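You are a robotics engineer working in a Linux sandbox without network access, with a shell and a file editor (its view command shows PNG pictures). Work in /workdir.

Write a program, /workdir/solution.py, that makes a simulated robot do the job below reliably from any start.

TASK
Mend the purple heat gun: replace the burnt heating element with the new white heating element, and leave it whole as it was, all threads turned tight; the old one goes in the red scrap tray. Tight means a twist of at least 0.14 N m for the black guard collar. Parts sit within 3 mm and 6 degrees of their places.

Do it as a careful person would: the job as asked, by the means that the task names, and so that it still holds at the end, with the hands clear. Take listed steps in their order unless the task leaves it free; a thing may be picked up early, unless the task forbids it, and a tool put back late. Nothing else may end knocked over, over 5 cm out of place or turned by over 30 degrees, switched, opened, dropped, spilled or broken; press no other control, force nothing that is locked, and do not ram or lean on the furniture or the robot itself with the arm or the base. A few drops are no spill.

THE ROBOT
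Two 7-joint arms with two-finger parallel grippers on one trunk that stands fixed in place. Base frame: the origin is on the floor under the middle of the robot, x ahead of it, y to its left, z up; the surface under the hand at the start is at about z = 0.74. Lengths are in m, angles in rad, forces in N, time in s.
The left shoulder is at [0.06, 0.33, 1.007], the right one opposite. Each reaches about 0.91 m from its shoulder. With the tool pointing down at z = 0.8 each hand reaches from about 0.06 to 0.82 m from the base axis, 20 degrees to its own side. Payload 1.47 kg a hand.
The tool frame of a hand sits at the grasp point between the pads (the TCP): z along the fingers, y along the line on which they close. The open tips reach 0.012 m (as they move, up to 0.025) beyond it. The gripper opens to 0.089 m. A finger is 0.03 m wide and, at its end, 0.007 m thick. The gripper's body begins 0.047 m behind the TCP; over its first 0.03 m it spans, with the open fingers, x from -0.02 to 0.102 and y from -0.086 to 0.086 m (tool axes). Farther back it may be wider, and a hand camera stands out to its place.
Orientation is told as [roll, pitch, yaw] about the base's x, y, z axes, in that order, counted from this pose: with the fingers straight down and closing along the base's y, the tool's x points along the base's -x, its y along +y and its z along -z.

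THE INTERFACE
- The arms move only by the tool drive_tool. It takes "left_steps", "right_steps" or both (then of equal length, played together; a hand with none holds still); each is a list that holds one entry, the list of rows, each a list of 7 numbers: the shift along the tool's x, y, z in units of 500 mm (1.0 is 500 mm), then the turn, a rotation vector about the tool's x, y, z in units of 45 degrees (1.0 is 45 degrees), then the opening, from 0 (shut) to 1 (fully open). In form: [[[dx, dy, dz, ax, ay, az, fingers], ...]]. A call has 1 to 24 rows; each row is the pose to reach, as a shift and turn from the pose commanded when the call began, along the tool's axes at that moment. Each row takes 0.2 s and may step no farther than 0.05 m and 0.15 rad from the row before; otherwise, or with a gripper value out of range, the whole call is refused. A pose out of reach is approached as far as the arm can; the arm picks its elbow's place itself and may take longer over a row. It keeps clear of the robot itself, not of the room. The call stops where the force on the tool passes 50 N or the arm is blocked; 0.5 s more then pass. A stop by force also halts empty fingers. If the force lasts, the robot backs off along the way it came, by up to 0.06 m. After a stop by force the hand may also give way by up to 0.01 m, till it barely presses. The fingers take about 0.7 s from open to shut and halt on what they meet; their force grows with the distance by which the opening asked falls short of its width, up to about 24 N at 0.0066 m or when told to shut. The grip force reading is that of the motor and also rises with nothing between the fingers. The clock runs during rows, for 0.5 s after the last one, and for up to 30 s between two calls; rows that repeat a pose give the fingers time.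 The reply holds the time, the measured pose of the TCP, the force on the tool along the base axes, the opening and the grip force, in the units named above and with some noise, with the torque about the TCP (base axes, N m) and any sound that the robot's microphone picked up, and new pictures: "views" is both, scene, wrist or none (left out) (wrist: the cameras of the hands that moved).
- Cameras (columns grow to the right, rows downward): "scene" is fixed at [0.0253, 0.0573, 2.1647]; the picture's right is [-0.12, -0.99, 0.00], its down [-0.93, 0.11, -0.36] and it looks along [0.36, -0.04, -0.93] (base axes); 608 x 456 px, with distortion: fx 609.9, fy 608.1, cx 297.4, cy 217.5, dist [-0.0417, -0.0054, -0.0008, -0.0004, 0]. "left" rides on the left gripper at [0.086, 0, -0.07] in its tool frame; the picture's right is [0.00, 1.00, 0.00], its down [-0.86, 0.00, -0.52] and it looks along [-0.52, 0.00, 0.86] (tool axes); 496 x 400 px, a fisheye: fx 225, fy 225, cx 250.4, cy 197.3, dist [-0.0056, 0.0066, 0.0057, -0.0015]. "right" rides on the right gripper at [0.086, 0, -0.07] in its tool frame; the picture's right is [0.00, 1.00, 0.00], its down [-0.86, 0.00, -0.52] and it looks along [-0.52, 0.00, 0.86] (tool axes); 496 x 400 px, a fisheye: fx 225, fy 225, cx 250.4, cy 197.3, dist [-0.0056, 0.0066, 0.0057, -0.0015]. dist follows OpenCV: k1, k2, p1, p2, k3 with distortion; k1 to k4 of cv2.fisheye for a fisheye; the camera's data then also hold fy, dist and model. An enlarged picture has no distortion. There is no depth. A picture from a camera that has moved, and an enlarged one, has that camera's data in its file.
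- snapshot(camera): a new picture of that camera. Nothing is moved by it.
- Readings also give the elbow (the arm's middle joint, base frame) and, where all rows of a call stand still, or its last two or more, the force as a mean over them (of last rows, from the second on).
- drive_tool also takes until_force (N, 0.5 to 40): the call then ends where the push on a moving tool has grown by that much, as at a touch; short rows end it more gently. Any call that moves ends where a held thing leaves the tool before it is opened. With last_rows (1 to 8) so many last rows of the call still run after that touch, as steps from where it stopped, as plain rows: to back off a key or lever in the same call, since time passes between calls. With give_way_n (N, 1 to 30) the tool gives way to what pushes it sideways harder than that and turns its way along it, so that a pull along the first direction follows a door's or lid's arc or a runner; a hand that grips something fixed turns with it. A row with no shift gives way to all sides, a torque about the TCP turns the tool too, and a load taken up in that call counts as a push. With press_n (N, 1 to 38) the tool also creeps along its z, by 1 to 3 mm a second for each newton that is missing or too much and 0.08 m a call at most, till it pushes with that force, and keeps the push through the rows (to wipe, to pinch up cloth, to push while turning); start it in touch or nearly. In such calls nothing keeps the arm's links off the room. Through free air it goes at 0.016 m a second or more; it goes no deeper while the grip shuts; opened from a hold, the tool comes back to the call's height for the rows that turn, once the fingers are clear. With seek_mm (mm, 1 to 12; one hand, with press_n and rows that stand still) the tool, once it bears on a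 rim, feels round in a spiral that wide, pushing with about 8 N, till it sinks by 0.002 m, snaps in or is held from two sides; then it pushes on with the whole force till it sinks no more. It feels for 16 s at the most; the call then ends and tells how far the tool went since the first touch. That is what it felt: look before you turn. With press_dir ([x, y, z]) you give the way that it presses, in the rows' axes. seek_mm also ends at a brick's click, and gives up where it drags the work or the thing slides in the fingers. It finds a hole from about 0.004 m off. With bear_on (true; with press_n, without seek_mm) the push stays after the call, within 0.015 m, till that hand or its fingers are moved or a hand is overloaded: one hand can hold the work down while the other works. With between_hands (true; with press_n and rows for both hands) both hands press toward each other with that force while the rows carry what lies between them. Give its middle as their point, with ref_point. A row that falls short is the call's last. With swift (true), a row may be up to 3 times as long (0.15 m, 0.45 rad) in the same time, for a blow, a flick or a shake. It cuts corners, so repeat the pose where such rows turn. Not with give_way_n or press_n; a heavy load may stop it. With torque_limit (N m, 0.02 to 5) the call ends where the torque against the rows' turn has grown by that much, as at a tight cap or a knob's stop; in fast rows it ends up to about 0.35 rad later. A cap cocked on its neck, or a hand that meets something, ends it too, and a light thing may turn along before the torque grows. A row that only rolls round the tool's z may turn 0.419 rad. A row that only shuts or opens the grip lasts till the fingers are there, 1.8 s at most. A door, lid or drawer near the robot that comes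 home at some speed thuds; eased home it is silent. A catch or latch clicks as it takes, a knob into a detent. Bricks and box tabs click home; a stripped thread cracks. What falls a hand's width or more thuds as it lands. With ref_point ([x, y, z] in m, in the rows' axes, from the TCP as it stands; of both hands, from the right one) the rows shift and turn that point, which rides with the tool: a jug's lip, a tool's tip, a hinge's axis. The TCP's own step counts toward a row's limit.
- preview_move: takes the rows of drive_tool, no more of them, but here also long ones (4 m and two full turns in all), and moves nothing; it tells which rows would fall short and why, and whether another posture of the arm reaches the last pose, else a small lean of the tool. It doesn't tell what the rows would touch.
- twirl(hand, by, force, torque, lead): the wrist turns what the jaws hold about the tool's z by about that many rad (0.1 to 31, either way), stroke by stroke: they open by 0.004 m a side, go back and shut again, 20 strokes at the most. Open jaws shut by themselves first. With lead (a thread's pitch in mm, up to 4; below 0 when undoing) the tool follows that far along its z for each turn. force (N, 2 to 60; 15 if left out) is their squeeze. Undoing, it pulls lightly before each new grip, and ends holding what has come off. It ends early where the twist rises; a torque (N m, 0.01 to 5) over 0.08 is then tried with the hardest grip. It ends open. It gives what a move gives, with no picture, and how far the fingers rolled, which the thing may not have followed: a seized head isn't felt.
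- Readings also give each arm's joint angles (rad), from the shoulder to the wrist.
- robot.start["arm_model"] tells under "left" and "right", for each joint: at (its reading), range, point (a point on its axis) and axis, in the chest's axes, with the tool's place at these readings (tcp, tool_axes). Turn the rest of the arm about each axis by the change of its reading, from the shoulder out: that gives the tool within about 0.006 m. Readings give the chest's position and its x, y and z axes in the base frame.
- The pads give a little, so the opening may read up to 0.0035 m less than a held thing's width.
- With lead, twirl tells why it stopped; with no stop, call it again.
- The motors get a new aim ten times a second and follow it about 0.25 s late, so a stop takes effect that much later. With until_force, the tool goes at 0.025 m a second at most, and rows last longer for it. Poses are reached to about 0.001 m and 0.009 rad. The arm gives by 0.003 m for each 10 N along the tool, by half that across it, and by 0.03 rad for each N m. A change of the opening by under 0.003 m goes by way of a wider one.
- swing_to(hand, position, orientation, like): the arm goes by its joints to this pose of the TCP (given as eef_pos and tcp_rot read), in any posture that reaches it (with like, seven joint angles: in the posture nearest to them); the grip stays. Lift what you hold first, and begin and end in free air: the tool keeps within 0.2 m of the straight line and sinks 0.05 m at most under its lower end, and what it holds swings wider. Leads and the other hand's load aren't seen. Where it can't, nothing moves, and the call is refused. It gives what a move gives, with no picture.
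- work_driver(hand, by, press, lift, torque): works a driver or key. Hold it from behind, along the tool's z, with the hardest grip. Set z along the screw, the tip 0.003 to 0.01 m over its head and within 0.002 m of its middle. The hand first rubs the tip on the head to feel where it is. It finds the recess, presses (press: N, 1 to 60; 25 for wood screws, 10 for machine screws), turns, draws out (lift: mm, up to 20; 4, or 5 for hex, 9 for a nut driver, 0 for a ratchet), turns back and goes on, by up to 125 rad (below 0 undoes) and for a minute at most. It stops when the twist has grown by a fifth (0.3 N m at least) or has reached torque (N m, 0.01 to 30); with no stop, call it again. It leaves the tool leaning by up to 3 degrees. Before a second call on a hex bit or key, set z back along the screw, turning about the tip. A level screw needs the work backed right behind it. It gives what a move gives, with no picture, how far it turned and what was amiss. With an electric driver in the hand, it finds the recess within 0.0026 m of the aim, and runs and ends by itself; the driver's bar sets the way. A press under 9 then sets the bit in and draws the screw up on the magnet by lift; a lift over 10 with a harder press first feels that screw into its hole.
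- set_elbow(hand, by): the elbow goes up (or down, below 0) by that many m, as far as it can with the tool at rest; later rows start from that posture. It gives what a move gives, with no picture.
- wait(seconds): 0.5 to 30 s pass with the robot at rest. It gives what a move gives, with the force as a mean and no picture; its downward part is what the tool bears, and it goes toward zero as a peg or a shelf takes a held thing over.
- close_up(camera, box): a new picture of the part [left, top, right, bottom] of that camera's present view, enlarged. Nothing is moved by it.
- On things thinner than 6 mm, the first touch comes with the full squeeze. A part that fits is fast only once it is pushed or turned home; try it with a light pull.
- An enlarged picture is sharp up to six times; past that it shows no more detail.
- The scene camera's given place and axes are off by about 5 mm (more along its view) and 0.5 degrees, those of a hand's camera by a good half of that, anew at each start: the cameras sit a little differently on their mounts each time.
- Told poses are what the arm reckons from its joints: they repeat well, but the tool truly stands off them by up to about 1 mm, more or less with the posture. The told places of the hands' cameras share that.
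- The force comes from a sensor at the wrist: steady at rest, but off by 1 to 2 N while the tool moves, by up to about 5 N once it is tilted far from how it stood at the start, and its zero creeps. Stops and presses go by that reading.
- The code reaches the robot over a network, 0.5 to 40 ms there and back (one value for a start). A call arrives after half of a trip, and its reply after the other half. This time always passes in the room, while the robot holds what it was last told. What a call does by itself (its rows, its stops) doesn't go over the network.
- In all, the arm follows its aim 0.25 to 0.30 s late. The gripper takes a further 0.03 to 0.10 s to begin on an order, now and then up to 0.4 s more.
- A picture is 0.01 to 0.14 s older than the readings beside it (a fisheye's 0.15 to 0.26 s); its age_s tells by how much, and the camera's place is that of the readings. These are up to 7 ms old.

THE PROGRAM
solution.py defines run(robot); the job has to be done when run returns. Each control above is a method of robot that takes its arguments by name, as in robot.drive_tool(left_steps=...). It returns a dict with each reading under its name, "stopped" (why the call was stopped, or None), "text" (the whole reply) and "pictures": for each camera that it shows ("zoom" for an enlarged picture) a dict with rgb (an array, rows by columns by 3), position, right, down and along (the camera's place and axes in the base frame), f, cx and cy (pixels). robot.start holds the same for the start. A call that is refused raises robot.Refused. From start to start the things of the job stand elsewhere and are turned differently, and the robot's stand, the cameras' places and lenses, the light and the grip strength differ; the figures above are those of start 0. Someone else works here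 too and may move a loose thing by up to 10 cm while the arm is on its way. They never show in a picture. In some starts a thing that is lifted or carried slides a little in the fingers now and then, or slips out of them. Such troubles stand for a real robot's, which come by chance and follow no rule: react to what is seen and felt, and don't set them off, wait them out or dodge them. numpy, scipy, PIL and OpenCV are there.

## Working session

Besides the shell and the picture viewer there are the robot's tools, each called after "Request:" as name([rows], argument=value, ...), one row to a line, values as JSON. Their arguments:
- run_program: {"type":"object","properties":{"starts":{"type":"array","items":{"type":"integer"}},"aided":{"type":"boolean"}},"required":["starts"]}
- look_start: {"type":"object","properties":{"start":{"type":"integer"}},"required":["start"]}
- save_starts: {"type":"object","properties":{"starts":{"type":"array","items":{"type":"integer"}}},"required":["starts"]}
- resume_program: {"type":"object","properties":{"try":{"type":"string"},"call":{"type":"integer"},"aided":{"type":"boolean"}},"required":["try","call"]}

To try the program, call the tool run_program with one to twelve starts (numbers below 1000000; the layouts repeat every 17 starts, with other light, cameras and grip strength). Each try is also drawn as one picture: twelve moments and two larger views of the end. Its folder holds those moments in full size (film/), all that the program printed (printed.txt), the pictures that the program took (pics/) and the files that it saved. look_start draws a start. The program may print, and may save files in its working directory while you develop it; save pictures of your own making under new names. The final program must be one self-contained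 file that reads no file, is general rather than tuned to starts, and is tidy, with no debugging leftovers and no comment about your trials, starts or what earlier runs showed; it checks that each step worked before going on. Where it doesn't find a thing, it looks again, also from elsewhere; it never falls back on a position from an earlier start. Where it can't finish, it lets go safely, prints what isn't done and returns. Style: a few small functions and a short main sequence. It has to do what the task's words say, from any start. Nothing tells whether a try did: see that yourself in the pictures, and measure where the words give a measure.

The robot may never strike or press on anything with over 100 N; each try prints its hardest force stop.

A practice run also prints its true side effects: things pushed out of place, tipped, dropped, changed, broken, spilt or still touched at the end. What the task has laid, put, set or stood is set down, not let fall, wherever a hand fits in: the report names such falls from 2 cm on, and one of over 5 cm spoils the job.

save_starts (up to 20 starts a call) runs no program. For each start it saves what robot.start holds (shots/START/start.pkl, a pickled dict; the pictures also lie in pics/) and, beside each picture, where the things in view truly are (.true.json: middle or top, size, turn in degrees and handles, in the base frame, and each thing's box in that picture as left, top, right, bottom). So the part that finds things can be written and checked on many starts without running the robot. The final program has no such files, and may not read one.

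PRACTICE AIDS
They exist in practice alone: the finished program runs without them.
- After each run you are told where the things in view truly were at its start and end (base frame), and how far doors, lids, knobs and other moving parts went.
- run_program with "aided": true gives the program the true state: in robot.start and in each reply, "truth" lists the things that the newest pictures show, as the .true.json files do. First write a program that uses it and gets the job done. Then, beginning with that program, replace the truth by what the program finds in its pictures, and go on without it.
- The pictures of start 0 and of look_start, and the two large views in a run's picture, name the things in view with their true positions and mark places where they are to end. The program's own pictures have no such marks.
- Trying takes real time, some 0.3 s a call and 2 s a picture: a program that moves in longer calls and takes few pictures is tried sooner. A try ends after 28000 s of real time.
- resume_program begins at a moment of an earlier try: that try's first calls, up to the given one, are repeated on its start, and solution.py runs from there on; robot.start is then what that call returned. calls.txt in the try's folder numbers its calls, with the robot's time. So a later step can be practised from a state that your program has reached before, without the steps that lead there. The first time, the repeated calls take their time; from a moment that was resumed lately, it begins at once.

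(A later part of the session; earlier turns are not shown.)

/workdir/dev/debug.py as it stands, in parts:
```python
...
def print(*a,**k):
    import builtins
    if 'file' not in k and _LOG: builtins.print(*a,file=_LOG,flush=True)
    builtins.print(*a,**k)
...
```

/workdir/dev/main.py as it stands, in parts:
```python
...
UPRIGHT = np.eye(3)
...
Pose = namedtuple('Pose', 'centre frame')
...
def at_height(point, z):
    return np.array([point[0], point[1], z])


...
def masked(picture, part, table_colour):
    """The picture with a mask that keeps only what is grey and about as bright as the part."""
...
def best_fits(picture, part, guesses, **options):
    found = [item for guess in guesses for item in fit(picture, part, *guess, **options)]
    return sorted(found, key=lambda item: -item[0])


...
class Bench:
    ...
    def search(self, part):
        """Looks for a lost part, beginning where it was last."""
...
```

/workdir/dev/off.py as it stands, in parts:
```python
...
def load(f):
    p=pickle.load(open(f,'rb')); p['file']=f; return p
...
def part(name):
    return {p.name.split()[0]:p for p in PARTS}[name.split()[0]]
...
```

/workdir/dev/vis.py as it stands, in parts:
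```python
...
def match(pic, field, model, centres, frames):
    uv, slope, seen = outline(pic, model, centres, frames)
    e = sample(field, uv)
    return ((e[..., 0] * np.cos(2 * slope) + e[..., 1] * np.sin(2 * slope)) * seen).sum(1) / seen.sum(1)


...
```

```bash
cd /workdir; grep -h " tube " runs/029_start8/log.txt | grep -v travel | cut -c1-190 | sed -n 12,60p; echo; sed -n 1,22p runs/031_start60/log.txt | cut -c1-200; grep -h find_nozzle runs/0{26,29,30,31}*/log.txt | grep -v travel | awk '{print $5}' | sort -n | tr '\n' ' '
```

```text
012 t66 l tube 1.53 [0.594, 0.021, 0.8992] d[0.9 1.3 0.2] [-0.  0.  0.] err [-1.   1.   0.2] tilt 0 yaw -90.0 | 1s calibrate<survey
013 t68 l tube 1.52 [0.5938, 0.02, 0.8991] d[0.8 0.3 0.1] [-0.  0.  0.] err [-1.2  0.   0.1] tilt 0 yaw -90.0 | 1s calibrate<survey
019 t153 l tube 1.60 [0.5951, 0.0201, 0.8994] d[-0.3 -0.1  0.4] [-0.  0.  0.] err [0.1 0.1 0.4] tilt 0 yaw -90.0 | 0s sight<unscrew<pick<take_off
== step 3 take off the tube call 111 t 251.9
022 t258 l tube 1.75 [0.5934, 0.0206, 0.8996] d[-1.7  0.5  0.2] [0.1 0.7 0. ] err [-0.6  0.6  0.6] tilt 0 yaw -89.0 | 1s confirm<close_in<pick<take_off
   grasp l tube [0.5934, 0.0206, 0.9166] [0.   0.01 0.07] open 0.0328 load -0.1 room -0.0218 clutter 0
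Trouble: the tube slipped out of the fingers
023 t274 l tube 0.95 [0.4154, 0.195, 0.771] d[ -9.7 134.1  -4. ] [-0.  0.  0.] err [ -81.6 -235.    12. ] tilt 94 yaw 165.0 | 4s spy<search<recover
024 t274 l tube 0.89 [0.3015, 0.0228, 0.7546] d[  0.1   0.3 -20.4] [-163.7   88.8  -16.3] err [-195.5 -407.2   -4.4] tilt 94 yaw 165.0 | 3s spy<search<recover
025 t274 l tube 0.90 [0.3015, 0.069, 0.7622] d[  0.2  -0.3 -12.8] [-161.   89.  -19.] err [-195.5 -361.     3.2] tilt 94 yaw 165.0 | 3s spy<search<recover
026 t287 l tube 0.89 [0.5558, 0.2231, 0.7622] d[120.7 103.1 -12.8] [-85.   -3.1 -89.7] err [  58.8 -206.9    3.2] tilt 94 yaw 165.0 | 4s spy<search<recover
027 t287 l tube 0.68 [0.5561, 0.2233, 0.7619] d[  0.3   0.2 -13.1] [-89.6   0.1 -90. ] err [  59.1 -206.7    2.9] tilt 94 yaw 165.0 | 3s spy<search<recover
028 t287 l tube 0.65 [0.3039, 0.1226, 0.7564] d[  0.    1.4 -18.6] [  2.9 -87.5   2.9] err [-193.1 -307.4   -2.6] tilt 94 yaw 165.0 | 3s spy<search<recover
029 t300 l tube 1.02 [0.7158, 0.1321, 0.7544] d[ 60.7  12.1 -20.6] [88.   2.1 90.1] err [ 218.8 -297.9   -4.6] tilt 94 yaw 165.0 | 5s spy<search<recover
030 t300 l tube 0.86 [0.7138, 0.1415, 0.7543] d[ -2.    9.4 -20.7] [88.9  3.6 90.1] err [ 216.8 -288.5   -4.7] tilt 94 yaw 165.0 | 4s spy<search<recover
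031 t300 l tube 0.88 [0.7418, 0.1679, 0.7587] d[-17.6  16.5 -16.3] [91.   6.9 89.9] err [ 244.8 -262.1   -0.3] tilt 94 yaw 165.0 | 4s spy<search<recover
032 t315 l tube 1.49 [0.4946, 0.4305, 0.7587] d[ 59.4  70.5 -16.3] [94.  -7.9 90.5] err [-2.4  0.5 -0.3] tilt 94 yaw 165.0 | 4s spy<search<recover
033 t315 l tube 1.60 [0.4956, 0.4304, 0.7573] d[  1.   -0.  -17.7] [94.1 -7.9 90.6] err [-1.4  0.4 -1.7] tilt 94 yaw 165.0 | 4s spy<search<recover
== step 3 take off the tube call 139 t 314.8
== step 6 put the tube back call 219 t 478.5
047 t509 l tube 1.79 [0.4973, 0.4311, 0.759] d[1.7 0.7 0.8] [81.9 -3.6 -0. ] err [0.3 1.1 0. ] tilt 94 yaw 165.0 | 1s confirm<close_in<pick<fetch<put_on<refit_tube
   grasp l tube [0.4973, 0.4311, 0.776] [-0.   -0.    4.57] open 0.0328 load -0.1 room 0.0200 clutter 0
048 t531 l tube 1.89 [0.4237, -0.0916, 0.822] d[-0.3 -0.  13.9] [-0.1 -0.5 -0. ] err [0.7 0.4 0. ] tilt 89 yaw -178.0 | 2s measure_hold<set_down<put_aside<fetch<put_on<refit_t
049 t531 l tube 1.91 [0.4238, -0.0916, 0.8223] d[ 0.1 -0.   0.3] [0. 0. 0.] err [0.8 0.4 0.3] tilt 89 yaw -178.0 | 1s measure_hold<set_down<put_aside<fetch<put_on<refit_t
050 t567 r tube 1.11 [0.4196, -0.0911, 0.762] d[-4.6 -1.3  3.8] [89.8 -3.7  0. ] err [-2.4 -0.1  4. ] tilt 94 yaw 167.0 | 1s confirm<close_in<pick<fetch<put_on<refit_tube
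   grasp r tube [0.4196, -0.1051, 0.7718] [ 0.    0.96 -1.57] open 0.0316 load -1.4 room 0.0200 clutter 0
051 t591 r tube 1.33 [0.4277, 0.0589, 0.8376] d[ 3.2 -1.8 14.1] [-0.7  1.7  0. ] err [-1.3 -0.1 -0.4] tilt 1 yaw -27.0 | 2s measure_hold<set_down<put_aside<fetch<put_on<refit_t
052 t591 r tube 1.26 [0.4275, 0.0591, 0.8378] d[-0.3  0.2  0.2] [-0.   0.5 -0. ] err [-1.5  0.1 -0.2] tilt 1 yaw -27.0 | 1s measure_hold<set_down<put_aside<fetch<put_on<refit_t
053 t624 l tube 1.77 [0.4269, 0.0603, 0.773] d[ 2.4  0.5 -2. ] [-0.  0.  0.] err [0.9 0.3 0. ] tilt 0 yaw -26.0 | 1s confirm<close_in<pick<fetch<put_on<refit_tube
   grasp l tube [0.4269, 0.0603, 0.79] [-0.    0.   -0.03] open 0.0325 load -0.1 room 0.0200 clutter 0
054 t636 l tube 1.56 [0.5943, 0.02, 0.9948] d[-0.1  0.1 14.4] [0.  0.  1.8] err [0.3 0.  0.8] tilt 0 yaw -21.0 | 1s measure_hold<insert<put_on<refit_tube
055 t636 l tube 1.70 [0.5943, 0.0198, 0.9954] d[-0.  -0.2  0.6] [ 0.1  0.  -0. ] err [0.3 0.8 0.4] tilt 0 yaw -21.0 | 1s measure_hold<insert<put_on<refit_tube
056 t652 l tube 1.60 [0.595, 0.0211, 0.8987] d[ 0.7  0.2 -0.3] [-0.  0.  0.] err [-0.   1.1 -0.3] tilt 0 yaw -20.0 | 1s sight<refit_tube
057 t659 l tube 1.60 [0.5952, 0.0212, 0.8988] d[ 0.3  0.1 -0.2] [-0.  0.  0.] err [ 0.2  1.2 -0.2] tilt 0 yaw -20.0 | 1s sight<put_on<refit_collar
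061 t700 l tube 1.59 [0.5951, 0.0208, 0.8993] d[-0.2 -0.3  0.3] [-0.  0.  0.] err [0.1 0.8 0.3] tilt 0 yaw -20.0 | 1s sight<put_on<refit_collar
067 t924 l tube 1.56 [0.5955, 0.0202, 0.8987] d[ 0.4 -0.6 -0.3] [-0.  0.  0.] err [ 0.5  0.2 -0.3] tilt 0 yaw -24.0 | 1s sight<refit_collar

== step 0 find the heat gun and the tray call 4 t 2.0
   patch is_red 0.0184 [ 0.486 -0.219  0.76 ]
   patch is_red 0.0182 [ 0.49  -0.226  0.76 ]
   patch is_purple 0.0054 [0.483 0.021 0.81 ]
   patch is_purple 0.0055 [0.492 0.027 0.81 ]
   travel l [0.402 0.057 1.1  ] [ 0.    0.   -0.27] 5s [ 1.1 -0.1 -0.4  1.8 -0.1  1.5 -2.7] find_nozzle<survey
001 t6 l tube 1.02 [0.4932, 0.0687, 0.895] d[ 1.2 41.7 -4. ] [-0.  0.  0.] err [-1.8 -1.3 -4. ] tilt 0 yaw -90.0 | 1s find_nozzle<survey
   travel r [0.493 0.069 0.977] [ 0.    0.   -3.06] 14s [ 0.7  0.4  0.   1.5 -0.   1.3  0.7] calibrate<survey
002 t20 r tube 1.57 [0.4896, 0.072, 0.8941] d[-3.6  3.2 -4.9] [-0.  0.  0.] err [-5.4  2.  -4.9] tilt 0 yaw -90.0 | 1s calibrate<survey
003 t25 r tube 1.56 [0.4947, 0.0662, 0.8943] d[ 1.6 -2.5 -4.7] [-0.  0.  0.] err [-0.3 -3.8 -4.7] tilt 0 yaw -90.0 | 1s calibrate<survey
004 t29 r tube 1.64 [0.5003, 0.0711, 0.8942] d[ 7.1  2.4 -4.8] [-0.  0.  0.] err [ 5.3  1.1 -4.8] tilt 0 yaw -90.0 | 1s calibrate<survey
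005 t32 r tube 1.46 [0.5016, 0.0733, 0.8968] d[ 8.4  4.6 -2.2] [-0.  0.  0.] err [ 6.6  3.3 -2.2] tilt 0 yaw -90.0 | 1s calibrate<survey
006 t34 r tube 1.47 [0.5018, 0.0703, 0.8977] d[ 8.6  1.6 -1.3] [-0.  0.  0.] err [ 6.8  0.3 -1.3] tilt 0 yaw -90.0 | 1s calibrate<survey
007 t37 r tube 1.42 [0.5004, 0.0673, 0.898] d[ 7.2 -1.5 -1. ] [-0.  0.  0.] err [ 5.4 -2.7 -1. ] tilt 0 yaw -90.0 | 1s calibrate<survey
   cal right [0.495 0.071 0.932] [-4.7  0.8  4.7] [-0.    0.15  0.06]
   travel l [0.495 0.071 0.977] [0.   0.   3.26] 39s [ 0.4  0.1  0.1  1.9 -0.   1.2  0.7] calibrate<survey
008 t50 l tube 1.57 [0.4926, 0.0705, 0.8901] d[-2.4 -0.9 -8.9] [-0.  0.  0.] err [-2.4  0.5 -8.9] tilt 0 yaw -90.0 | 1s calibrate<survey
009 t55 l tube 1.67 [0.4956, 0.0727, 0.8899] d[ 0.6  1.3 -9.1] [-0.  0.  0.] err [ 0.6  2.7 -9.1] tilt 0 yaw -90.0 | 1s calibrate<survey
010 t59 l tube 1.61 [0.4973, 0.0696, 0.8904] d[ 2.3 -1.8 -8.6] [-0.  0.  0.] err [ 2.3 -0.4 -8.6] tilt 0 yaw -90.0 | 1s calibrate<survey
011 t62 l tube 1.38 [0.5019, 0.0675, 0.8929] d[ 6.9 -3.8 -6.1] [-0.  0.  0.] err [ 6.9 -2.5 -6.1] tilt 0 yaw -90.0 | 1s calibrate<survey
012 t64 l tube 1.50 [0.5012, 0.0708, 0.8929] d[ 6.2 -0.6 -6.1] [-0.  0.  0.] err [ 6.2  0.8 -6.1] tilt 0 yaw -90.0 | 1s calibrate<survey
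013 t67 l tube 1.46 [0.5011, 0.0745, 0.8926] d[ 6.1  3.1 -6.4] [-0.  0.  0.] err [ 6.1  4.5 -6.4] tilt 0 yaw -90.0 | 1s calibrate<survey
1.02 1.14 1.18 1.22 1.26 1.26 1.27 1.28 1.28 1.30 1.32 1.32 1.33 1.34 1.35 1.36 1.37 1.37 1.39 1.39 1.40 1.40 1.40 1.41 1.41 1.41 1.42 1.43 1.44 1.45 
```

```bash
cd /workdir; cat dev/off.py; python dev/off.py 4 420 runs/031_start60/001_tube.pkl runs/030_start54/001_tube.pkl runs/031_start62/001_tube.pkl runs/031_start65/057_tube.pkl runs/031_start65/041_tube.pkl runs/031_start65/047_tube.pkl runs/031_start65/032_tube.pkl runs/031_start65/029_tube.pkl
```

```text
import sys,pickle,glob,time
sys.path.insert(0,'/workdir/dev')
import numpy as np, cv2
np.set_printoptions(suppress=True,precision=3,linewidth=170)
import main as M
from main import *
def load(f):
    p=pickle.load(open(f,'rb')); p['file']=f; return p
def true(p,key):
    T=[x for x in p['truth'] if x['name'].startswith(key) and 'centre' in x]
    return T[0] if T else None
def part(name):
    return {p.name.split()[0]:p for p in PARTS}[name.split()[0]]
class _B(Bench):
    def __init__(s):
        H=M.Hand; M.Hand=lambda *a:None; Bench.__init__(s,None); M.Hand=H
_b=_B(); PARTS=[*_b.parts,_b.socket]
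def _old(name):
    return {'white':Part('white element',ELEMENT_EDGES,0.15,0.026,0.061,0,0),'burnt':Part('burnt element',ELEMENT_EDGES,0.15,0.026,0.061,0,0),
     'tube':Part('tube',TUBE_EDGES,0.15,0,0,0,0),'collar':Part('collar',COLLAR_EDGES,0.35,0,0,0,0),'socket':Part('socket',SOCKET_EDGES,0.15,0,0,0,0)}[name.split()[0]]
def draw(p,edges,poses,text='',size=500):
    k=size/max(p['rgb'].shape[:2]); im=cv2.resize(p['rgb'],None,fx=k,fy=k,interpolation=cv2.INTER_CUBIC)
    for pose,col in zip(poses,[(0,255,0),(255,0,0),(0,128,255),(255,255,0)]*9):
        px,_,sh=drawn(p,edges,pose[0][None],pose[1][None])
        for (u,v),s in zip(px[0],sh[0]):
            if s: cv2.circle(im,(int((u+.5)*k*8),int((v+.5)*k*8)),8,col,-1,cv2.LINE_AA,3)
    out=np.zeros((size,size,3),np.uint8); out[:im.shape[0],:im.shape[1]]=im[:size,:size]
    cv2.putText(out,text,(3,14),0,0.45,(255,255,0),1); return out
def mont(ims,cols,out='/workdir/dev/m0.png'):
    ims=ims+[ims[0]*0]*(-len(ims)%cols)
    cv2.imwrite(out,np.vstack([np.hstack(ims[i:i+cols]) for i in range(0,len(ims),cols)])[...,::-1])
if __name__=='__main__':
    cols,size,*fs=sys.argv[1:]
    ims=[]
    for f in fs:
        p=load(f); ims.append(draw(p,p['edges'],[p['out'][0][1]],'%s %.2f %s'%(f[5:-4],p['out'][0][0],p['who'][:24]),int(size)))
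    mont(ims,int(cols))
```

View /workdir/dev/m0.png

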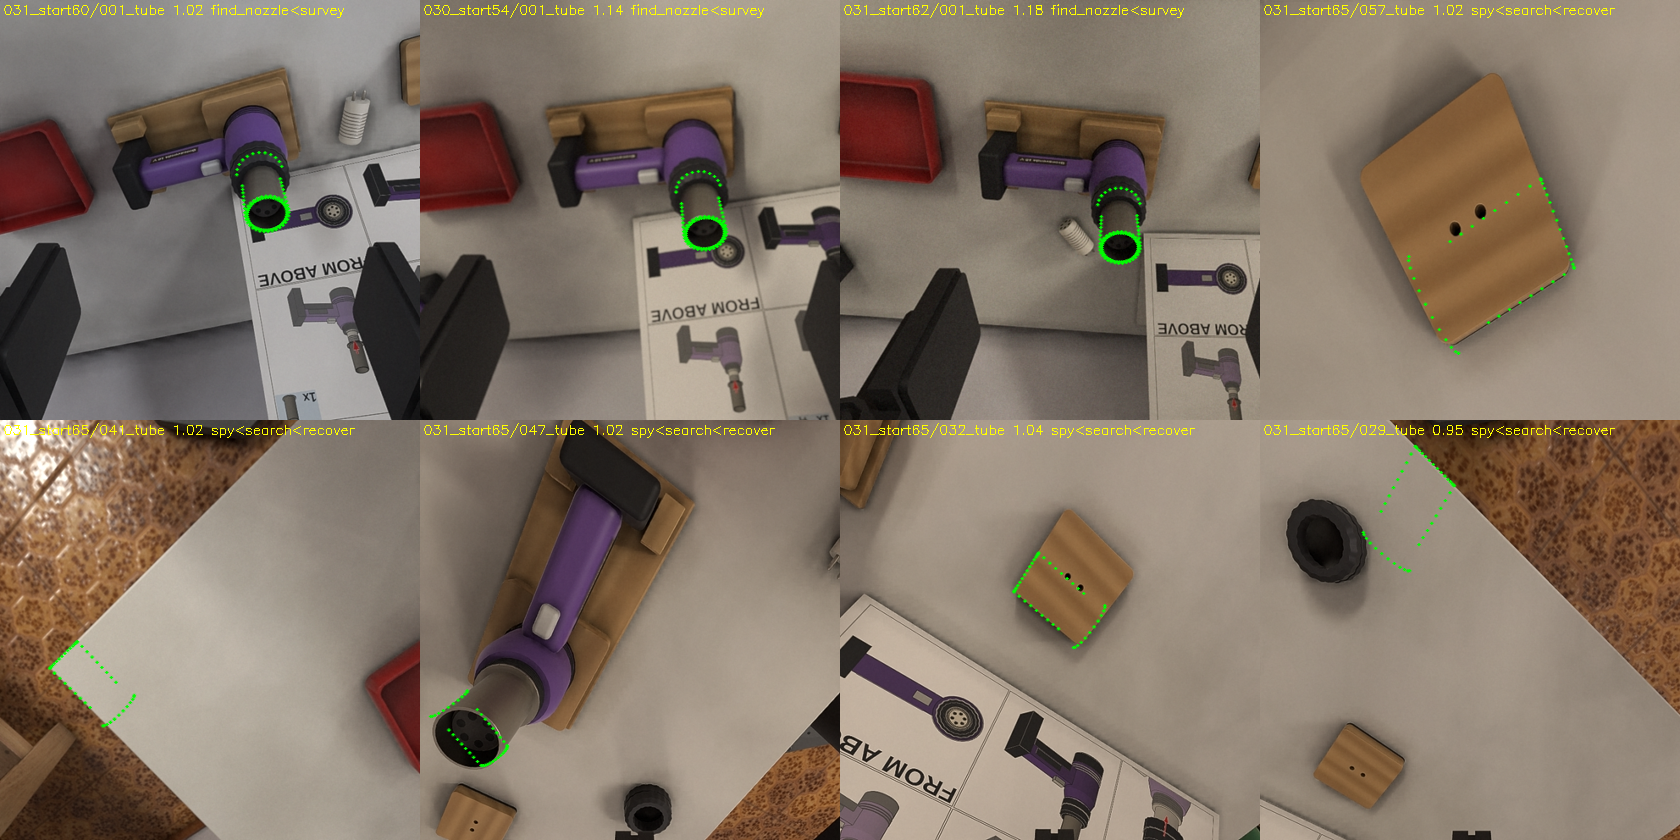

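```bash
cd /workdir; python - <<'P'
import re,glob,pickle
import numpy as np
from collections import defaultdict
T=defaultdict(list);F=defaultdict(list)
for f in sorted(glob.glob('runs/0[23]*/log.txt')):
    if int(f.split('/')[1][:3])<26: continue
    for l in open(f):
        m=re.match(r'(\d+) t\d+ . (\w+) +([\d.]+) (\[.*?\]) .*\| \d+s (.*)',l)
        if m and m[5].startswith('spy'):
            p=pickle.load(open(f.replace('log.txt','%s_%s.pkl'%(m[1],m[2])),'rb'))
            if p['kw'].get('mesh'): continue
            e=re.search(r'err \[(.*?)\] tilt (\d+)',l)
            good=e and np.linalg.norm(np.array(e[1].split(),float))<12
            (T if good else F)[m[2]].append((float(m[3]),f.split('/')[1][:11],m[1]))
for k in ('tube','collar','burnt','white'):
    print(k,'true',sorted(T[k])[:12],len(T[k])); print('   false',sorted(F[k],reverse=True)[:8],len(F[k]))
P
```

```text
tube true [(1.37, '030_start54', '040'), (1.41, '031_start67', '038'), (1.47, '030_start51', '037'), (1.48, '031_start72', '046'), (1.49, '031_start63', '043'), (1.6, '029_start8', '033'), (1.61, '026_start15', '024')] 7
   false [(1.02, '031_start65', '057'), (0.94, '031_start65', '030'), (0.92, '031_start65', '048'), (0.91, '031_start65', '033'), (0.91, '031_start65', '031'), (0.9, '029_start8', '025'), (0.89, '031_start65', '042'), (0.89, '031_start65', '036')] 31
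collar true [(0.98, '031_start62', '051'), (1.16, '029_start8', '060')] 2
   false [] 0
burnt true [(0.49, '026_start12', '055')] 1
   false [(1.3, '026_start12', '083'), (0.94, '026_start12', '102'), (0.78, '026_start12', '138'), (0.77, '026_start12', '120'), (0.76, '026_start12', '108'), (0.75, '026_start12', '144'), (0.74, '026_start12', '132'), (0.74, '026_start12', '126')] 183
white true [(0.75, '031_start63', '017'), (0.83, '026_start14', '077'), (0.83, '026_start14', '215'), (0.84, '026_start12', '016'), (0.9, '030_start51', '012'), (0.94, '026_start35', '090'), (0.95, '026_start14', '164'), (0.98, '031_start72', '021'), (1.02, '026_start14', '233'), (1.03, '026_start14', '119'), (1.03, '026_start14', '260'), (1.07, '026_start14', '030')] 85
   false [(0.88, '030_start46', '020'), (0.82, '031_start69', '015'), (0.35, '026_start35', '023'), (0.34, '026_start35', '018'), (0.33, '026_start35', '022'), (0.32, '031_start73', '022'), (0.31, '029_start35', '022'), (0.3, '031_start62', '018')] 26
```

```bash
cd /workdir; grep -B4 -A8 "^020 " runs/030_start46/log.txt | cut -c1-190; echo; grep -B4 -A8 "^015 " runs/031_start69/log.txt | cut -c1-190; python dev/off.py 2 500 runs/030_start46/020_white.pkl runs/031_start69/015_white.pkl
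```

```text
017 t88 l white  0.21 [0.667, 0.2086, 0.7685] d[-0.8  0.5 13.5] [180. -90.   0.] err [130.  -72.4  15.5] tilt 90 yaw -28.0 | 3s spy<search<lay_out
018 t88 l white  0.27 [0.6695, 0.2627, 0.7552] d[-2.3  8.1  0.2] [12.  -0.5 -0. ] err [132.5 -18.3   2.2] tilt 90 yaw -28.0 | 3s spy<search<lay_out
   travel l [0.384 0.36  1.025] [0.   0.   0.69] 13s [-0.1 -0.5 -0.   2.4  0.   1.3 -2.5] search<lay_out
019 t101 l white  0.44 [0.5193, 0.2521, 0.759] d[ 135.  -107.9    4. ] [-120.5   -2.3    0. ] err [-17.7 -28.9   6. ] tilt 90 yaw -28.0 | 4s spy<search<lay_out
020 t101 l white  0.88 [0.5336, 0.2682, 0.7512] d[14.2 16.1 -3.8] [-114.6    4.6    0. ] err [ -3.4 -12.8  -1.8] tilt 90 yaw -28.0 | 4s spy<search<lay_out
   travel l [0.539 0.279 0.819] [0.   0.   1.14] 10s [-0.   0.3  0.1  2.2 -0.1  0.7 -1.9] close_in<pick<lay_out
021 t121 l white  1.01 [0.5366, 0.2802, 0.7546] d[ 3.  12.  -0.4] [62.3  0.5  6.2] err [-0.4 -0.8  1.6] tilt 90 yaw -28.0 | 3s confirm<close_in<pick<lay_out
   grasp l white element [0.5268, 0.2718, 0.7711] [-0.28  0.    1.08] open 0.0256 load -0.1 room 0.0200 clutter 1091
   travel l [ 0.379 -0.042  0.834] [ 0.28 -0.01  1.57] 14s [ 0.2  0.5  0.7  1.9 -0.1  1.  -0.7] set_down<put_aside<lay_out
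022 t144 l white  0.75 [0.3721, -0.0298, 0.817] d[-0.5  0.3 13.4] [  -0.1    0.1 -133.2] err [ 0.1 -0.8  1. ] tilt 90 yaw 0.0 | 2s measure_hold<set_down<put_aside<lay_out
023 t144 l white  0.85 [0.3721, -0.03, 0.8176] d[ 0.  -0.1  0.6] [ 0.1  0.2 -7.1] err [ 0.1 -1.   1.6] tilt 90 yaw 0.0 | 1s measure_hold<set_down<put_aside<lay_out
   touch True l [0.3797, -0.0422, 0.7707] open 0.0256 set_down<put_aside<lay_out
== step 2 unscrew the collar call 87 t 162.9

   cal left [0.545 0.021 0.932] [-5.4  0.7  1.9] [ 0.02 -0.06 -0.04]
== step 1 lay out the white element call 48 t 67.8
   travel l [0.425 0.121 1.025] [0.   0.   0.08] 3s [ 0.2 -0.2  0.3  2.1  0.1  1.2 -2.6] search<lay_out
014 t71 l white  0.28 [0.4199, -0.0145, 0.7765] d[  -5.4 -135.    21.5] [180. -90.   0.] err [-9.1 38.5 23.5] tilt 90 yaw -174.0 | 5s spy<search<lay_out
015 t71 l white  0.82 [0.4262, -0.0394, 0.7574] d[  6.3 -25.    2.4] [95.8 -1.  -0. ] err [-2.8 13.6  4.4] tilt 90 yaw -174.0 | 4s spy<search<lay_out
   travel r [ 0.425 -0.031  0.825] [ 0.    0.   -1.47] 11s [-0.   0.3  0.7  2.2 -0.3  0.7 -0.8] close_in<pick<lay_out
016 t95 r white  1.18 [0.428, -0.0514, 0.7558] d[  1.8 -11.9   0.8] [-84.1   1.4  -0.5] err [-1.   1.6  2.8] tilt 90 yaw -174.0 | 3s confirm<close_in<pick<lay_out
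   grasp r white element [0.4221, -0.0399, 0.7724] [ 0.28  0.01 -1.46] open 0.0255 load -1.2 room 0.0200 clutter 91
   travel r [ 0.376 -0.102  0.835] [-0.   -0.02  1.57] 18s [ 0.5 -0.   0.1  2.5  0.   0.7  2.2] set_down<put_aside<lay_out
017 t123 r white  0.80 [0.3749, -0.0874, 0.8158] d[-0.7  1.3 11.9] [ 0.7 -1.3  0. ] err [-1.1 -0.4  0.8] tilt 92 yaw 0.0 | 2s measure_hold<set_down<put_aside<lay_out
018 t123 r white  1.01 [0.3749, -0.0876, 0.816] d[-0.1 -0.2  0.2] [  0.   -0.2 -31.7] err [-1.1 -0.6 -0. ] tilt 92 yaw 0.0 | 1s measure_hold<set_down<put_aside<lay_out
   touch True r [0.377, -0.1026, 0.7732] open 0.0255 set_down<put_aside<lay_out
== step 2 unscrew the collar call 79 t 141.3
```

View /workdir/dev/m0.png

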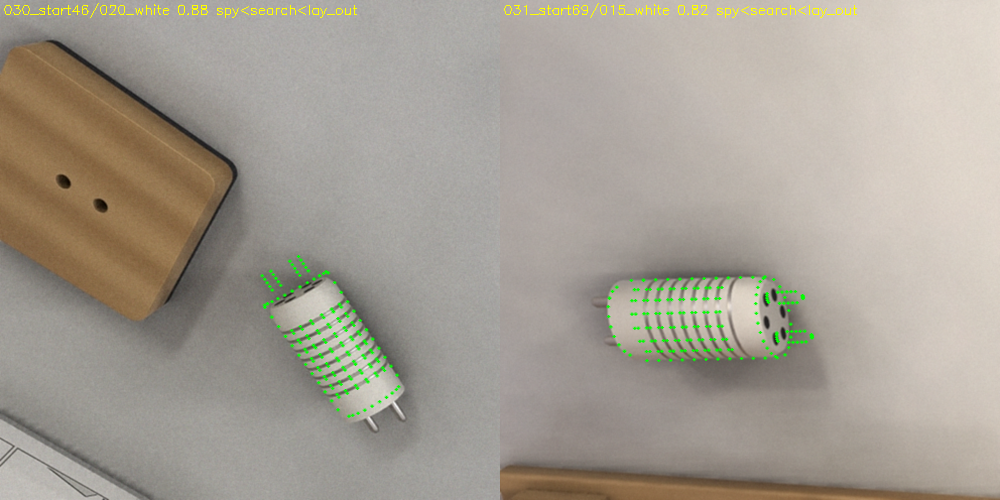

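```bash
cd /workdir; cat > dev/f1.py <<'P'
from off import *
import re
from multiprocessing import Pool
def job(a):
    f,name=a; p=load(f); pt=part(name); gun=np.array(p['guesses'][0][0][0])
    out=best_fits(p,pt,[(Pose(at_height(gun,pt.seat+0.032),UPRIGHT),[12,12,40,25,25,0])],mesh=4,starts=6)
    return name,round(out[0][0],2),f[5:-4],round(out[0][1].centre[2],4),round(np.degrees(np.arccos(out[0][1].frame[2,2])))
jobs=[]
for f in sorted(glob.glob('runs/03[01]*/log.txt')):
    got=set()
    for l in open(f):
        m=re.match(r'(\d+) t\d+ . (\w+) +([\d.]+) (\[.*?\]) .*\| \d+s (.*)',l)
        if m and m[5].startswith('sight<put_on') and m[2] not in got:
            got.add(m[2]); jobs.append((f.replace('log.txt','%s_%s.pkl'%(m[1],m[2])),{'white':'tube','tube':'collar'}[m[2]]))
if __name__=='__main__':
    with Pool(4) as P:
        for r in sorted(P.map(job,jobs)): print(r)
P
nproc; PYTHONPATH=dev python dev/f1.py
```

```text
2Traceback (most recent call last):
  File "/workdir/dev/f1.py", line 1, in <module>
    from off import *
  File "/workdir/dev/off.py", line 3, in <module>
    import numpy as np, cv2
ModuleNotFoundError: No module named 'cv2'
```

```bash
cd /workdir; echo $PYTHONPATH; sed -i 's/Pool(4)/Pool(2)/' dev/f1.py; python dev/f1.py
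```

```text
('collar', np.float64(0.53), '031_start63/048_tube', np.float64(0.862), 12)
('collar', np.float64(0.56), '030_start44/039_tube', np.float64(0.8628), 19)
('collar', np.float64(0.56), '031_start66/045_tube', np.float64(0.8664), 15)
('collar', np.float64(0.59), '031_start60/046_tube', np.float64(0.8644), 15)
('collar', np.float64(0.6), '030_start49/045_tube', np.float64(0.8653), 18)
('collar', np.float64(0.6), '030_start57/054_tube', np.float64(0.8752), 1)
('collar', np.float64(0.66), '031_start67/043_tube', np.float64(0.8626), 18)
('collar', np.float64(0.67), '030_start54/045_tube', np.float64(0.8622), 18)
('collar', np.float64(0.69), '031_start64/045_tube', np.float64(0.8639), 17)
('collar', np.float64(0.7), '031_start62/048_tube', np.float64(0.8632), 19)
('collar', np.float64(0.71), '030_start46/050_tube', np.float64(0.8624), 20)
('collar', np.float64(0.72), '030_start51/042_tube', np.float64(0.8638), 19)
('collar', np.float64(0.72), '031_start73/052_tube', np.float64(0.8627), 17)
('collar', np.float64(0.73), '031_start69/042_tube', np.float64(0.8626), 19)
('collar', np.float64(0.74), '031_start70/042_tube', np.float64(0.8624), 17)
('collar', np.float64(0.76), '031_start61/039_tube', np.float64(0.8629), 18)
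('collar', np.float64(0.76), '031_start72/051_tube', np.float64(0.8625), 19)
('tube', np.float64(0.37), '031_start63/040_white', np.float64(0.9028), 25)
('tube', np.float64(0.4), '031_start62/043_white', np.float64(0.8918), 33)
('tube', np.float64(0.43), '030_start46/045_white', np.float64(0.8912), 25)
('tube', np.float64(0.45), '031_start67/035_white', np.float64(0.8913), 25)
('tube', np.float64(0.46), '030_start54/037_white', np.float64(0.8915), 25)
('tube', np.float64(0.47), '030_start44/034_white', np.float64(0.8912), 25)
('tube', np.float64(0.47), '031_start69/037_white', np.float64(0.8911), 30)
('tube', np.float64(0.48), '030_start49/040_white', np.float64(0.8911), 25)
('tube', np.float64(0.49), '031_start70/037_white', np.float64(0.8919), 11)
('tube', np.float64(0.52), '031_start61/034_white', np.float64(0.8914), 26)
('tube', np.float64(0.54), '031_start66/040_white', np.float64(0.8913), 32)
('tube', np.float64(0.54), '031_start73/047_white', np.float64(0.8915), 34)
('tube', np.float64(0.56), '030_start57/049_white', np.float64(0.8912), 34)
('tube', np.float64(0.56), '031_start72/043_white', np.float64(0.892), 25)
('tube', np.float64(0.57), '031_start60/041_white', np.float64(0.892), 25)
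('tube', np.float64(0.59), '030_start51/034_white', np.float64(0.8918), 4)
('tube', np.float64(0.62), '031_start64/040_white', np.float64(0.892), 33)
```

```bash
cd /workdir; sed -i 's/\[12,12,40,25,25,0\]/[12,12,34,25,25,0]/' dev/f1.py; python dev/f1.py | grep collar; python dev/off.py 2 400 $(grep -l "collar.*fell_back" runs/0[23]*/log.txt | while read f; do n=$(grep "collar.*fell_back" $f | head -1 | cut -c1-3); echo ${f%log.txt}${n}_collar.pkl; done)
```

```text
('collar', np.float64(0.49), '031_start67/043_tube', np.float64(0.8763), 3)
('collar', np.float64(0.52), '031_start63/048_tube', np.float64(0.8775), 4)
('collar', np.float64(0.55), '030_start44/039_tube', np.float64(0.8686), 19)
('collar', np.float64(0.56), '030_start49/045_tube', np.float64(0.869), 17)
('collar', np.float64(0.56), '031_start66/045_tube', np.float64(0.8691), 19)
('collar', np.float64(0.6), '030_start54/045_tube', np.float64(0.8694), 18)
('collar', np.float64(0.6), '030_start57/054_tube', np.float64(0.8752), 1)
('collar', np.float64(0.6), '031_start60/046_tube', np.float64(0.8765), 1)
('collar', np.float64(0.62), '031_start62/048_tube', np.float64(0.8681), 18)
('collar', np.float64(0.62), '031_start73/052_tube', np.float64(0.8686), 17)
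('collar', np.float64(0.64), '031_start70/042_tube', np.float64(0.869), 17)
('collar', np.float64(0.65), '031_start61/039_tube', np.float64(0.8689), 18)
('collar', np.float64(0.66), '030_start46/050_tube', np.float64(0.8683), 20)
('collar', np.float64(0.69), '031_start64/045_tube', np.float64(0.8685), 18)
('collar', np.float64(0.7), '030_start51/042_tube', np.float64(0.8692), 19)
('collar', np.float64(0.71), '031_start69/042_tube', np.float64(0.8685), 19)
('collar', np.float64(0.72), '031_start72/051_tube', np.float64(0.8684), 19)
```

```bash
cd /workdir; sed -i 's/\[12,12,34,25,25,0\]/[12,12,34,10,10,0]/' dev/f1.py; python dev/f1.py; grep -h " collar .*| [0-9]*s refit_collar" runs/0{29,30,31}*/log.txt | awk '{print $5}' | sort -n | tr '\n' ' '
```

```text
('collar', np.float64(0.48), '030_start44/039_tube', np.float64(0.8758), 3)
('collar', np.float64(0.48), '031_start62/048_tube', np.float64(0.8684), 13)
('collar', np.float64(0.49), '031_start67/043_tube', np.float64(0.8756), 2)
('collar', np.float64(0.52), '030_start46/050_tube', np.float64(0.8706), 3)
('collar', np.float64(0.52), '030_start49/045_tube', np.float64(0.8756), 2)
('collar', np.float64(0.52), '031_start63/048_tube', np.float64(0.8776), 4)
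('collar', np.float64(0.52), '031_start73/052_tube', np.float64(0.8739), 1)
('collar', np.float64(0.53), '030_start54/045_tube', np.float64(0.8718), 0)
('collar', np.float64(0.53), '031_start72/051_tube', np.float64(0.8694), 3)
('collar', np.float64(0.54), '031_start66/045_tube', np.float64(0.8761), 2)
('collar', np.float64(0.57), '031_start69/042_tube', np.float64(0.8682), 13)
('collar', np.float64(0.58), '030_start51/042_tube', np.float64(0.8751), 1)
('collar', np.float64(0.6), '030_start57/054_tube', np.float64(0.8751), 1)
('collar', np.float64(0.6), '031_start60/046_tube', np.float64(0.8765), 1)
('collar', np.float64(0.6), '031_start64/045_tube', np.float64(0.8753), 1)
('collar', np.float64(0.6), '031_start70/042_tube', np.float64(0.8795), 4)
('collar', np.float64(0.62), '031_start61/039_tube', np.float64(0.8785), 3)
('tube', np.float64(0.3), '031_start67/035_white', np.float64(0.9041), 9)
('tube', np.float64(0.32), '030_start54/037_white', np.float64(0.8982), 2)
('tube', np.float64(0.33), '030_start44/034_white', np.float64(0.9007), 14)
('tube', np.float64(0.34), '031_start61/034_white', np.float64(0.9032), 14)
('tube', np.float64(0.34), '031_start63/040_white', np.float64(0.9002), 13)
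('tube', np.float64(0.36), '030_start46/045_white', np.float64(0.8976), 12)
('tube', np.float64(0.42), '031_start62/043_white', np.float64(0.8973), 3)
('tube', np.float64(0.43), '031_start60/041_white', np.float64(0.897), 5)
('tube', np.float64(0.43), '031_start70/037_white', np.float64(0.8972), 3)
('tube', np.float64(0.44), '030_start51/034_white', np.float64(0.8973), 3)
('tube', np.float64(0.45), '030_start49/040_white', np.float64(0.8971), 7)
('tube', np.float64(0.45), '030_start57/049_white', np.float64(0.8974), 2)
('tube', np.float64(0.45), '031_start69/037_white', np.float64(0.8976), 2)
('tube', np.float64(0.46), '031_start66/040_white', np.float64(0.8977), 4)
('tube', np.float64(0.49), '031_start64/040_white', np.float64(0.8972), 4)
('tube', np.float64(0.49), '031_start73/047_white', np.float64(0.8972), 5)
('tube', np.float64(0.54), '031_start72/043_white', np.float64(0.8979), 9)
0.62 0.63 0.63 0.65 0.71 0.71 0.71 0.74 0.74 0.75 0.80 0.80 0.80 0.81 0.81 0.81 0.81 0.85 0.88 0.88 0.90 
```

```bash
cd /workdir; A=$(for r in 030_start44 031_start61 030_start57 031_start70; do n=$(grep " collar .*| [0-9]*s refit_collar" runs/$r/log.txt | tail -1 | cut -c1-3); echo runs/$r/${n}_collar.pkl; done); python dev/off.py 4 420 $A runs/030_start44/039_tube.pkl runs/031_start61/039_tube.pkl runs/030_start57/054_tube.pkl runs/031_start70/042_tube.pkl; grep -H " collar .*| [0-9]*s refit_collar" runs/0{29,30,31}*/log.txt | cut -c1-170
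```

```text
runs/029_start14/log.txt:060 t828 l collar 0.71 [0.5943, 0.1187, 0.8703] d[-0.4  0.2  0.3] [-0.  0.  0.] err [-0.7 -0.3  0.3] tilt 0 yaw 85.0 | 1s refit_collar
runs/029_start33/log.txt:045 t665 r collar 0.62 [0.6471, -0.0314, 0.8701] d[-0.6 -0.   0.1] [-0.  0.  0.] err [ 1.1 -0.4  0.1] tilt 0 yaw -108.0 | 1s refit_collar
runs/029_start35/log.txt:057 t670 l collar 0.90 [0.545, 0.02, 0.8711] d[ 0.4 -0.1  1.1] [-0.  0.  0.] err [-0.   0.   1.1] tilt 0 yaw 83.0 | 1s refit_collar
runs/029_start8/log.txt:068 t924 l collar 0.85 [0.5948, 0.021, 0.8709] d[-0.6  0.8  0.9] [-0.  0.  0.] err [-0.2  1.   0.9] tilt 0 yaw 91.0 | 1s refit_collar
runs/030_start44/log.txt:044 t616 l collar 0.63 [0.593, 0.0696, 0.8702] d[-0.6 -0.2  0.2] [-0.  0.  0.] err [-1.   0.6  0.2] tilt 0 yaw 83.0 | 1s refit_collar
runs/030_start46/log.txt:055 t700 r collar 0.81 [0.5451, -0.0305, 0.8706] d[ 0.4 -0.2  0.6] [-0.  0.  0.] err [-0.9  0.5  0.6] tilt 0 yaw -127.0 | 0s refit_collar
runs/030_start49/log.txt:050 t682 l collar 0.63 [0.5445, 0.0195, 0.8713] d[-0.2  0.2  1.3] [-0.  0.  0.] err [-0.5  0.5  1.3] tilt 0 yaw 86.0 | 0s refit_collar
runs/030_start51/log.txt:047 t647 r collar 0.88 [0.594, -0.0792, 0.8709] d[ 0.4 -0.2  0.9] [-0.  0.  0.] err [-1.   1.8  0.9] tilt 0 yaw -118.0 | 1s refit_collar
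runs/030_start54/log.txt:050 t692 l collar 0.75 [0.6436, 0.0686, 0.8712] d[-0.8 -0.4  1.2] [-0.  0.  0.] err [-1.4 -0.4  1.2] tilt 0 yaw 82.0 | 0s refit_collar
runs/030_start57/log.txt:059 t778 r collar 0.81 [0.5472, -0.0307, 0.8711] d[ 0.  -0.4  1.1] [-0.  0.  0.] err [1.2 0.3 1.1] tilt 0 yaw -131.0 | 1s refit_collar
runs/031_start60/log.txt:051 t703 l collar 0.81 [0.4941, 0.0693, 0.8711] d[-0.4  0.3  1.1] [-0.  0.  0.] err [0.1 0.3 1.1] tilt 0 yaw 83.0 | 0s refit_collar
runs/031_start61/log.txt:044 t616 l collar 0.88 [0.5948, 0.0687, 0.8713] d[-0.6 -0.7  1.3] [-0.  0.  0.] err [-0.2 -0.3  1.3] tilt 0 yaw 80.0 | 0s refit_collar
runs/031_start62/log.txt:057 t728 r collar 0.71 [0.5963, -0.0816, 0.8703] d[-0.3  0.2  0.3] [-0.  0.  0.] err [ 0.3 -0.6  0.3] tilt 0 yaw -116.0 | 0s refit_collar
runs/031_start63/log.txt:053 t664 r collar 0.71 [0.5448, -0.0304, 0.8704] d[-0.2  0.3  0.4] [-0.  0.  0.] err [-1.2  0.6  0.4] tilt 0 yaw -126.0 | 1s refit_collar
runs/031_start64/log.txt:050 t648 r collar 0.80 [0.5452, -0.0306, 0.8709] d[ 0.2 -0.2  0.9] [-0.  0.  0.] err [-0.8  0.4  0.9] tilt 0 yaw -120.0 | 0s refit_collar
runs/031_start66/log.txt:050 t661 l collar 0.74 [0.5441, 0.0191, 0.8711] d[-0.1 -0.2  1.1] [-0.  0.  0.] err [-0.9 -0.9  1.1] tilt 0 yaw 84.0 | 0s refit_collar
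runs/031_start67/log.txt:048 t658 r collar 0.65 [0.6468, -0.0326, 0.8703] d[-0.4 -0.1  0.3] [-0.  0.  0.] err [ 0.8 -1.6  0.3] tilt 0 yaw -113.0 | 0s refit_collar
runs/031_start69/log.txt:047 t609 l collar 0.81 [0.5451, 0.0206, 0.8707] d[-0.1  0.4  0.7] [-0.  0.  0.] err [0.1 0.6 0.7] tilt 0 yaw 87.0 | 0s refit_collar
runs/031_start70/log.txt:047 t630 l collar 0.80 [0.5444, 0.0709, 0.8712] d[-0.3 -0.4  1.2] [-0.  0.  0.] err [-0.6  0.9  1.2] tilt 0 yaw 86.0 | 0s refit_collar
runs/031_start72/log.txt:056 t683 r collar 0.80 [0.4956, -0.0797, 0.8702] d[ 0.3 -0.   0.2] [-0.  0.  0.] err [-0.4  1.3  0.2] tilt 0 yaw -132.0 | 0s refit_collar
runs/031_start73/log.txt:057 t673 r collar 0.74 [0.5424, -0.0296, 0.8703] d[-0.3  0.3  0.3] [-0.  0.  0.] err [-2.6  1.4  0.3] tilt 0 yaw -121.0 | 0s refit_collar
```

View /workdir/dev/m0.png

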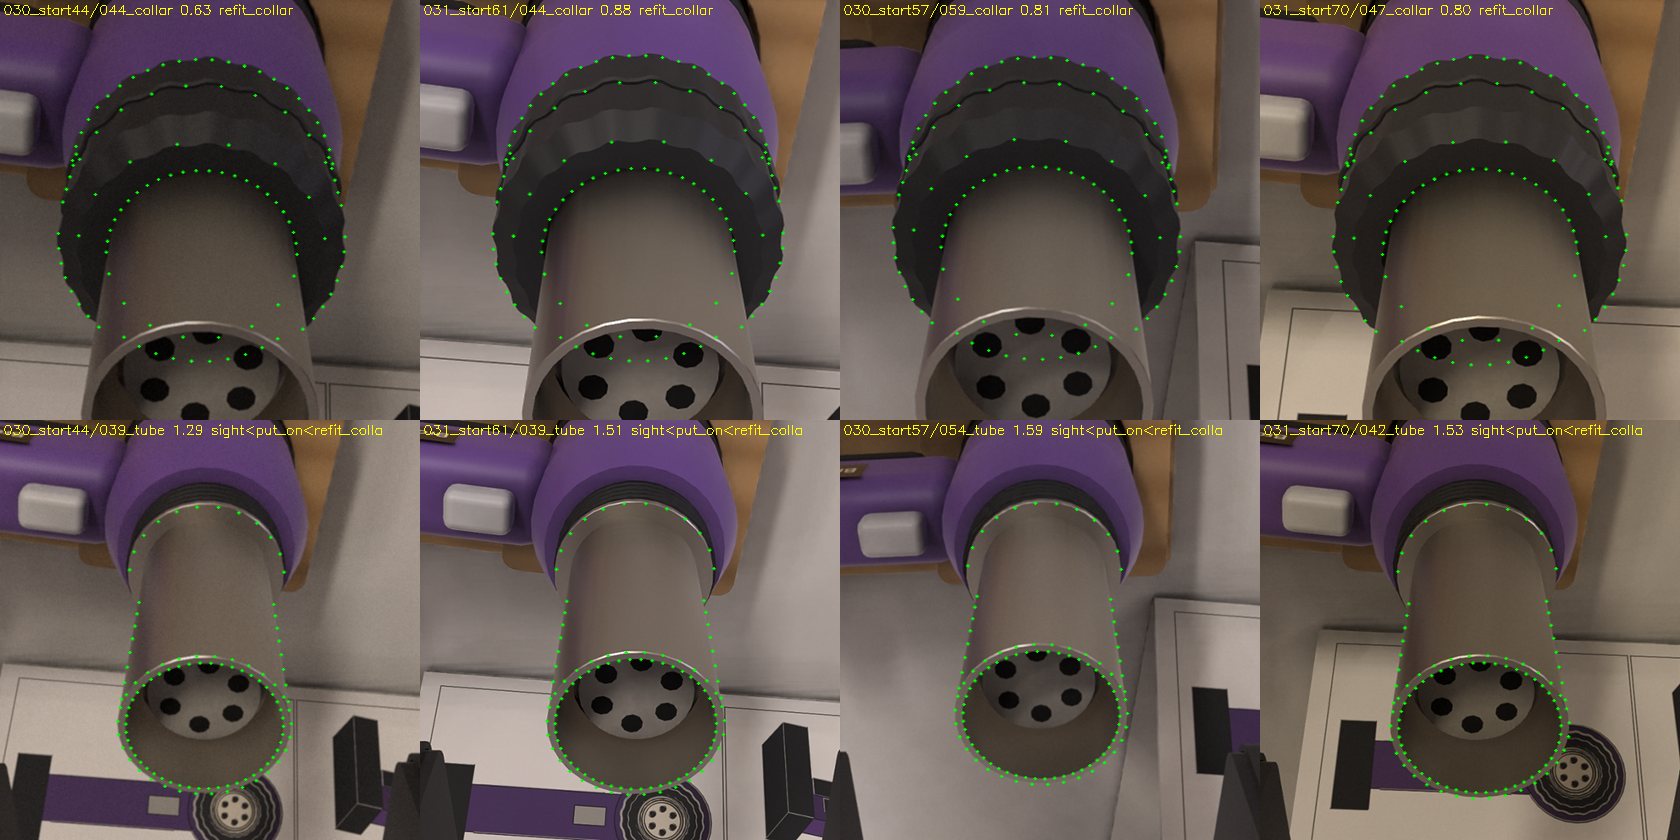

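```bash
cd /workdir; cat > dev/f2.py <<'P'
from off import *
import re
from multiprocessing import Pool
def job(a):
    f,kind,cf=a; p=load(f); pt=part('collar'); gun=np.array(p['guesses'][0][0][0])
    colour=np.percentile(load(cf)['rgb'],80,axis=(0,1))
    out=[best_fits(q,pt,[(Pose(at_height(gun,pt.seat+0.032),UPRIGHT),[12,12,34,10,10,0])],mesh=4,starts=6)[0] for q in (p,masked(p,pt,colour))]
    return kind,*[float(round(o[0],2)) for o in out],f[5:-4],float(round(out[1][1].centre[2],4)),round(np.degrees(np.arccos(out[1][1].frame[2,2])))
jobs=[]
for f in sorted(glob.glob('runs/0[23][9016]*/log.txt')):
    got=set(); cf=None
    for l in open(f):
        m=re.match(r'(\d+) t\d+ . (\w+) +([\d.]+) (\[.*?\]) .*\| \d+s (.*)',l)
        if not m: continue
        pk=f.replace('log.txt','%s_%s.pkl'%(m[1],m[2]))
        if m[5].startswith('spy') and not cf: cf=pk
        kind={('tube','sight<put_on'):'false',('collar','refit_collar'):'true',('collar','fell_back<se'):'back'}.get((m[2],m[5][:12]))
        if kind and kind not in got and cf: got.add(kind); jobs.append((pk,kind,cf))
if __name__=='__main__':
    with Pool(2) as P:
        for r in sorted(P.map(job,jobs)): print(r)
P
python dev/f2.py
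```

```text
('back', 0.85, 0.86, '021_start33/017_collar', 0.8754, 2)
('false', 0.48, 0.32, '030_start44/039_tube', 0.8681, 10)
('false', 0.48, 0.4, '031_start62/048_tube', 0.8777, 11)
('false', 0.49, 0.36, '031_start67/043_tube', 0.8757, 9)
('false', 0.52, 0.37, '030_start49/045_tube', 0.8986, 9)
('false', 0.52, 0.39, '029_start14/055_tube', 0.8988, 9)
('false', 0.52, 0.4, '030_start46/050_tube', 0.8983, 8)
('false', 0.52, 0.41, '031_start73/052_tube', 0.8992, 9)
('false', 0.52, 0.43, '031_start63/048_tube', 0.8809, 8)
('false', 0.53, 0.37, '030_start54/045_tube', 0.8743, 7)
('false', 0.53, 0.47, '031_start72/051_tube', 0.8788, 7)
('false', 0.54, 0.35, '029_start33/040_tube', 0.8765, 3)
('false', 0.54, 0.4, '021_start26/060_tube', 0.8728, 10)
('false', 0.54, 0.44, '031_start66/045_tube', 0.8999, 8)
('false', 0.57, 0.36, '031_start69/042_tube', 0.8984, 8)
('false', 0.58, 0.41, '021_start30/038_tube', 0.8956, 9)
('false', 0.58, 0.43, '030_start51/042_tube', 0.8996, 7)
('false', 0.6, 0.35, '031_start70/042_tube', 0.8739, 9)
('false', 0.6, 0.41, '031_start60/046_tube', 0.8971, 9)
('false', 0.6, 0.44, '031_start64/045_tube', 0.8996, 9)
('false', 0.6, 0.49, '030_start57/054_tube', 0.8963, 8)
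('false', 0.62, 0.35, '031_start61/039_tube', 0.8757, 9)
('false', 0.62, 0.39, '029_start8/057_tube', 0.8994, 9)
('false', 0.64, 0.4, '029_start35/052_tube', 0.8779, 10)
('true', 0.64, 0.65, '029_start33/045_collar', 0.8697, 1)
('true', 0.67, 0.67, '030_start49/050_collar', 0.871, 1)
('true', 0.7, 0.7, '030_start44/044_collar', 0.8698, 2)
('true', 0.7, 0.71, '031_start67/048_collar', 0.8704, 1)
('true', 0.71, 0.71, '031_start63/053_collar', 0.8702, 1)
('true', 0.76, 0.76, '029_start14/060_collar', 0.8698, 1)
('true', 0.77, 0.77, '021_start26/064_collar', 0.8702, 1)
('true', 0.78, 0.78, '031_start62/057_collar', 0.8699, 2)
('true', 0.8, 0.79, '031_start66/050_collar', 0.8706, 1)
('true', 0.8, 0.81, '030_start54/050_collar', 0.8712, 1)
('true', 0.8, 0.81, '031_start73/057_collar', 0.8698, 2)
('true', 0.81, 0.81, '031_start72/056_collar', 0.8697, 1)
('true', 0.82, 0.82, '030_start46/055_collar', 0.8702, 1)
('true', 0.83, 0.85, '031_start64/050_collar', 0.8705, 1)
('true', 0.84, 0.85, '031_start70/047_collar', 0.8707, 1)
('true', 0.85, 0.86, '030_start57/059_collar', 0.8704, 1)
('true', 0.87, 0.87, '031_start60/051_collar', 0.8706, 2)
('true', 0.88, 0.88, '031_start69/047_collar', 0.8701, 2)
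('true', 0.89, 0.9, '030_start51/047_collar', 0.8704, 1)
('true', 0.9, 0.91, '029_start8/068_collar', 0.8701, 2)
('true', 0.91, 0.91, '029_start35/057_collar', 0.8708, 1)
('true', 0.92, 0.93, '021_start30/042_collar', 0.8699, 1)
('true', 0.92, 0.93, '031_start61/044_collar', 0.8711, 1)
```

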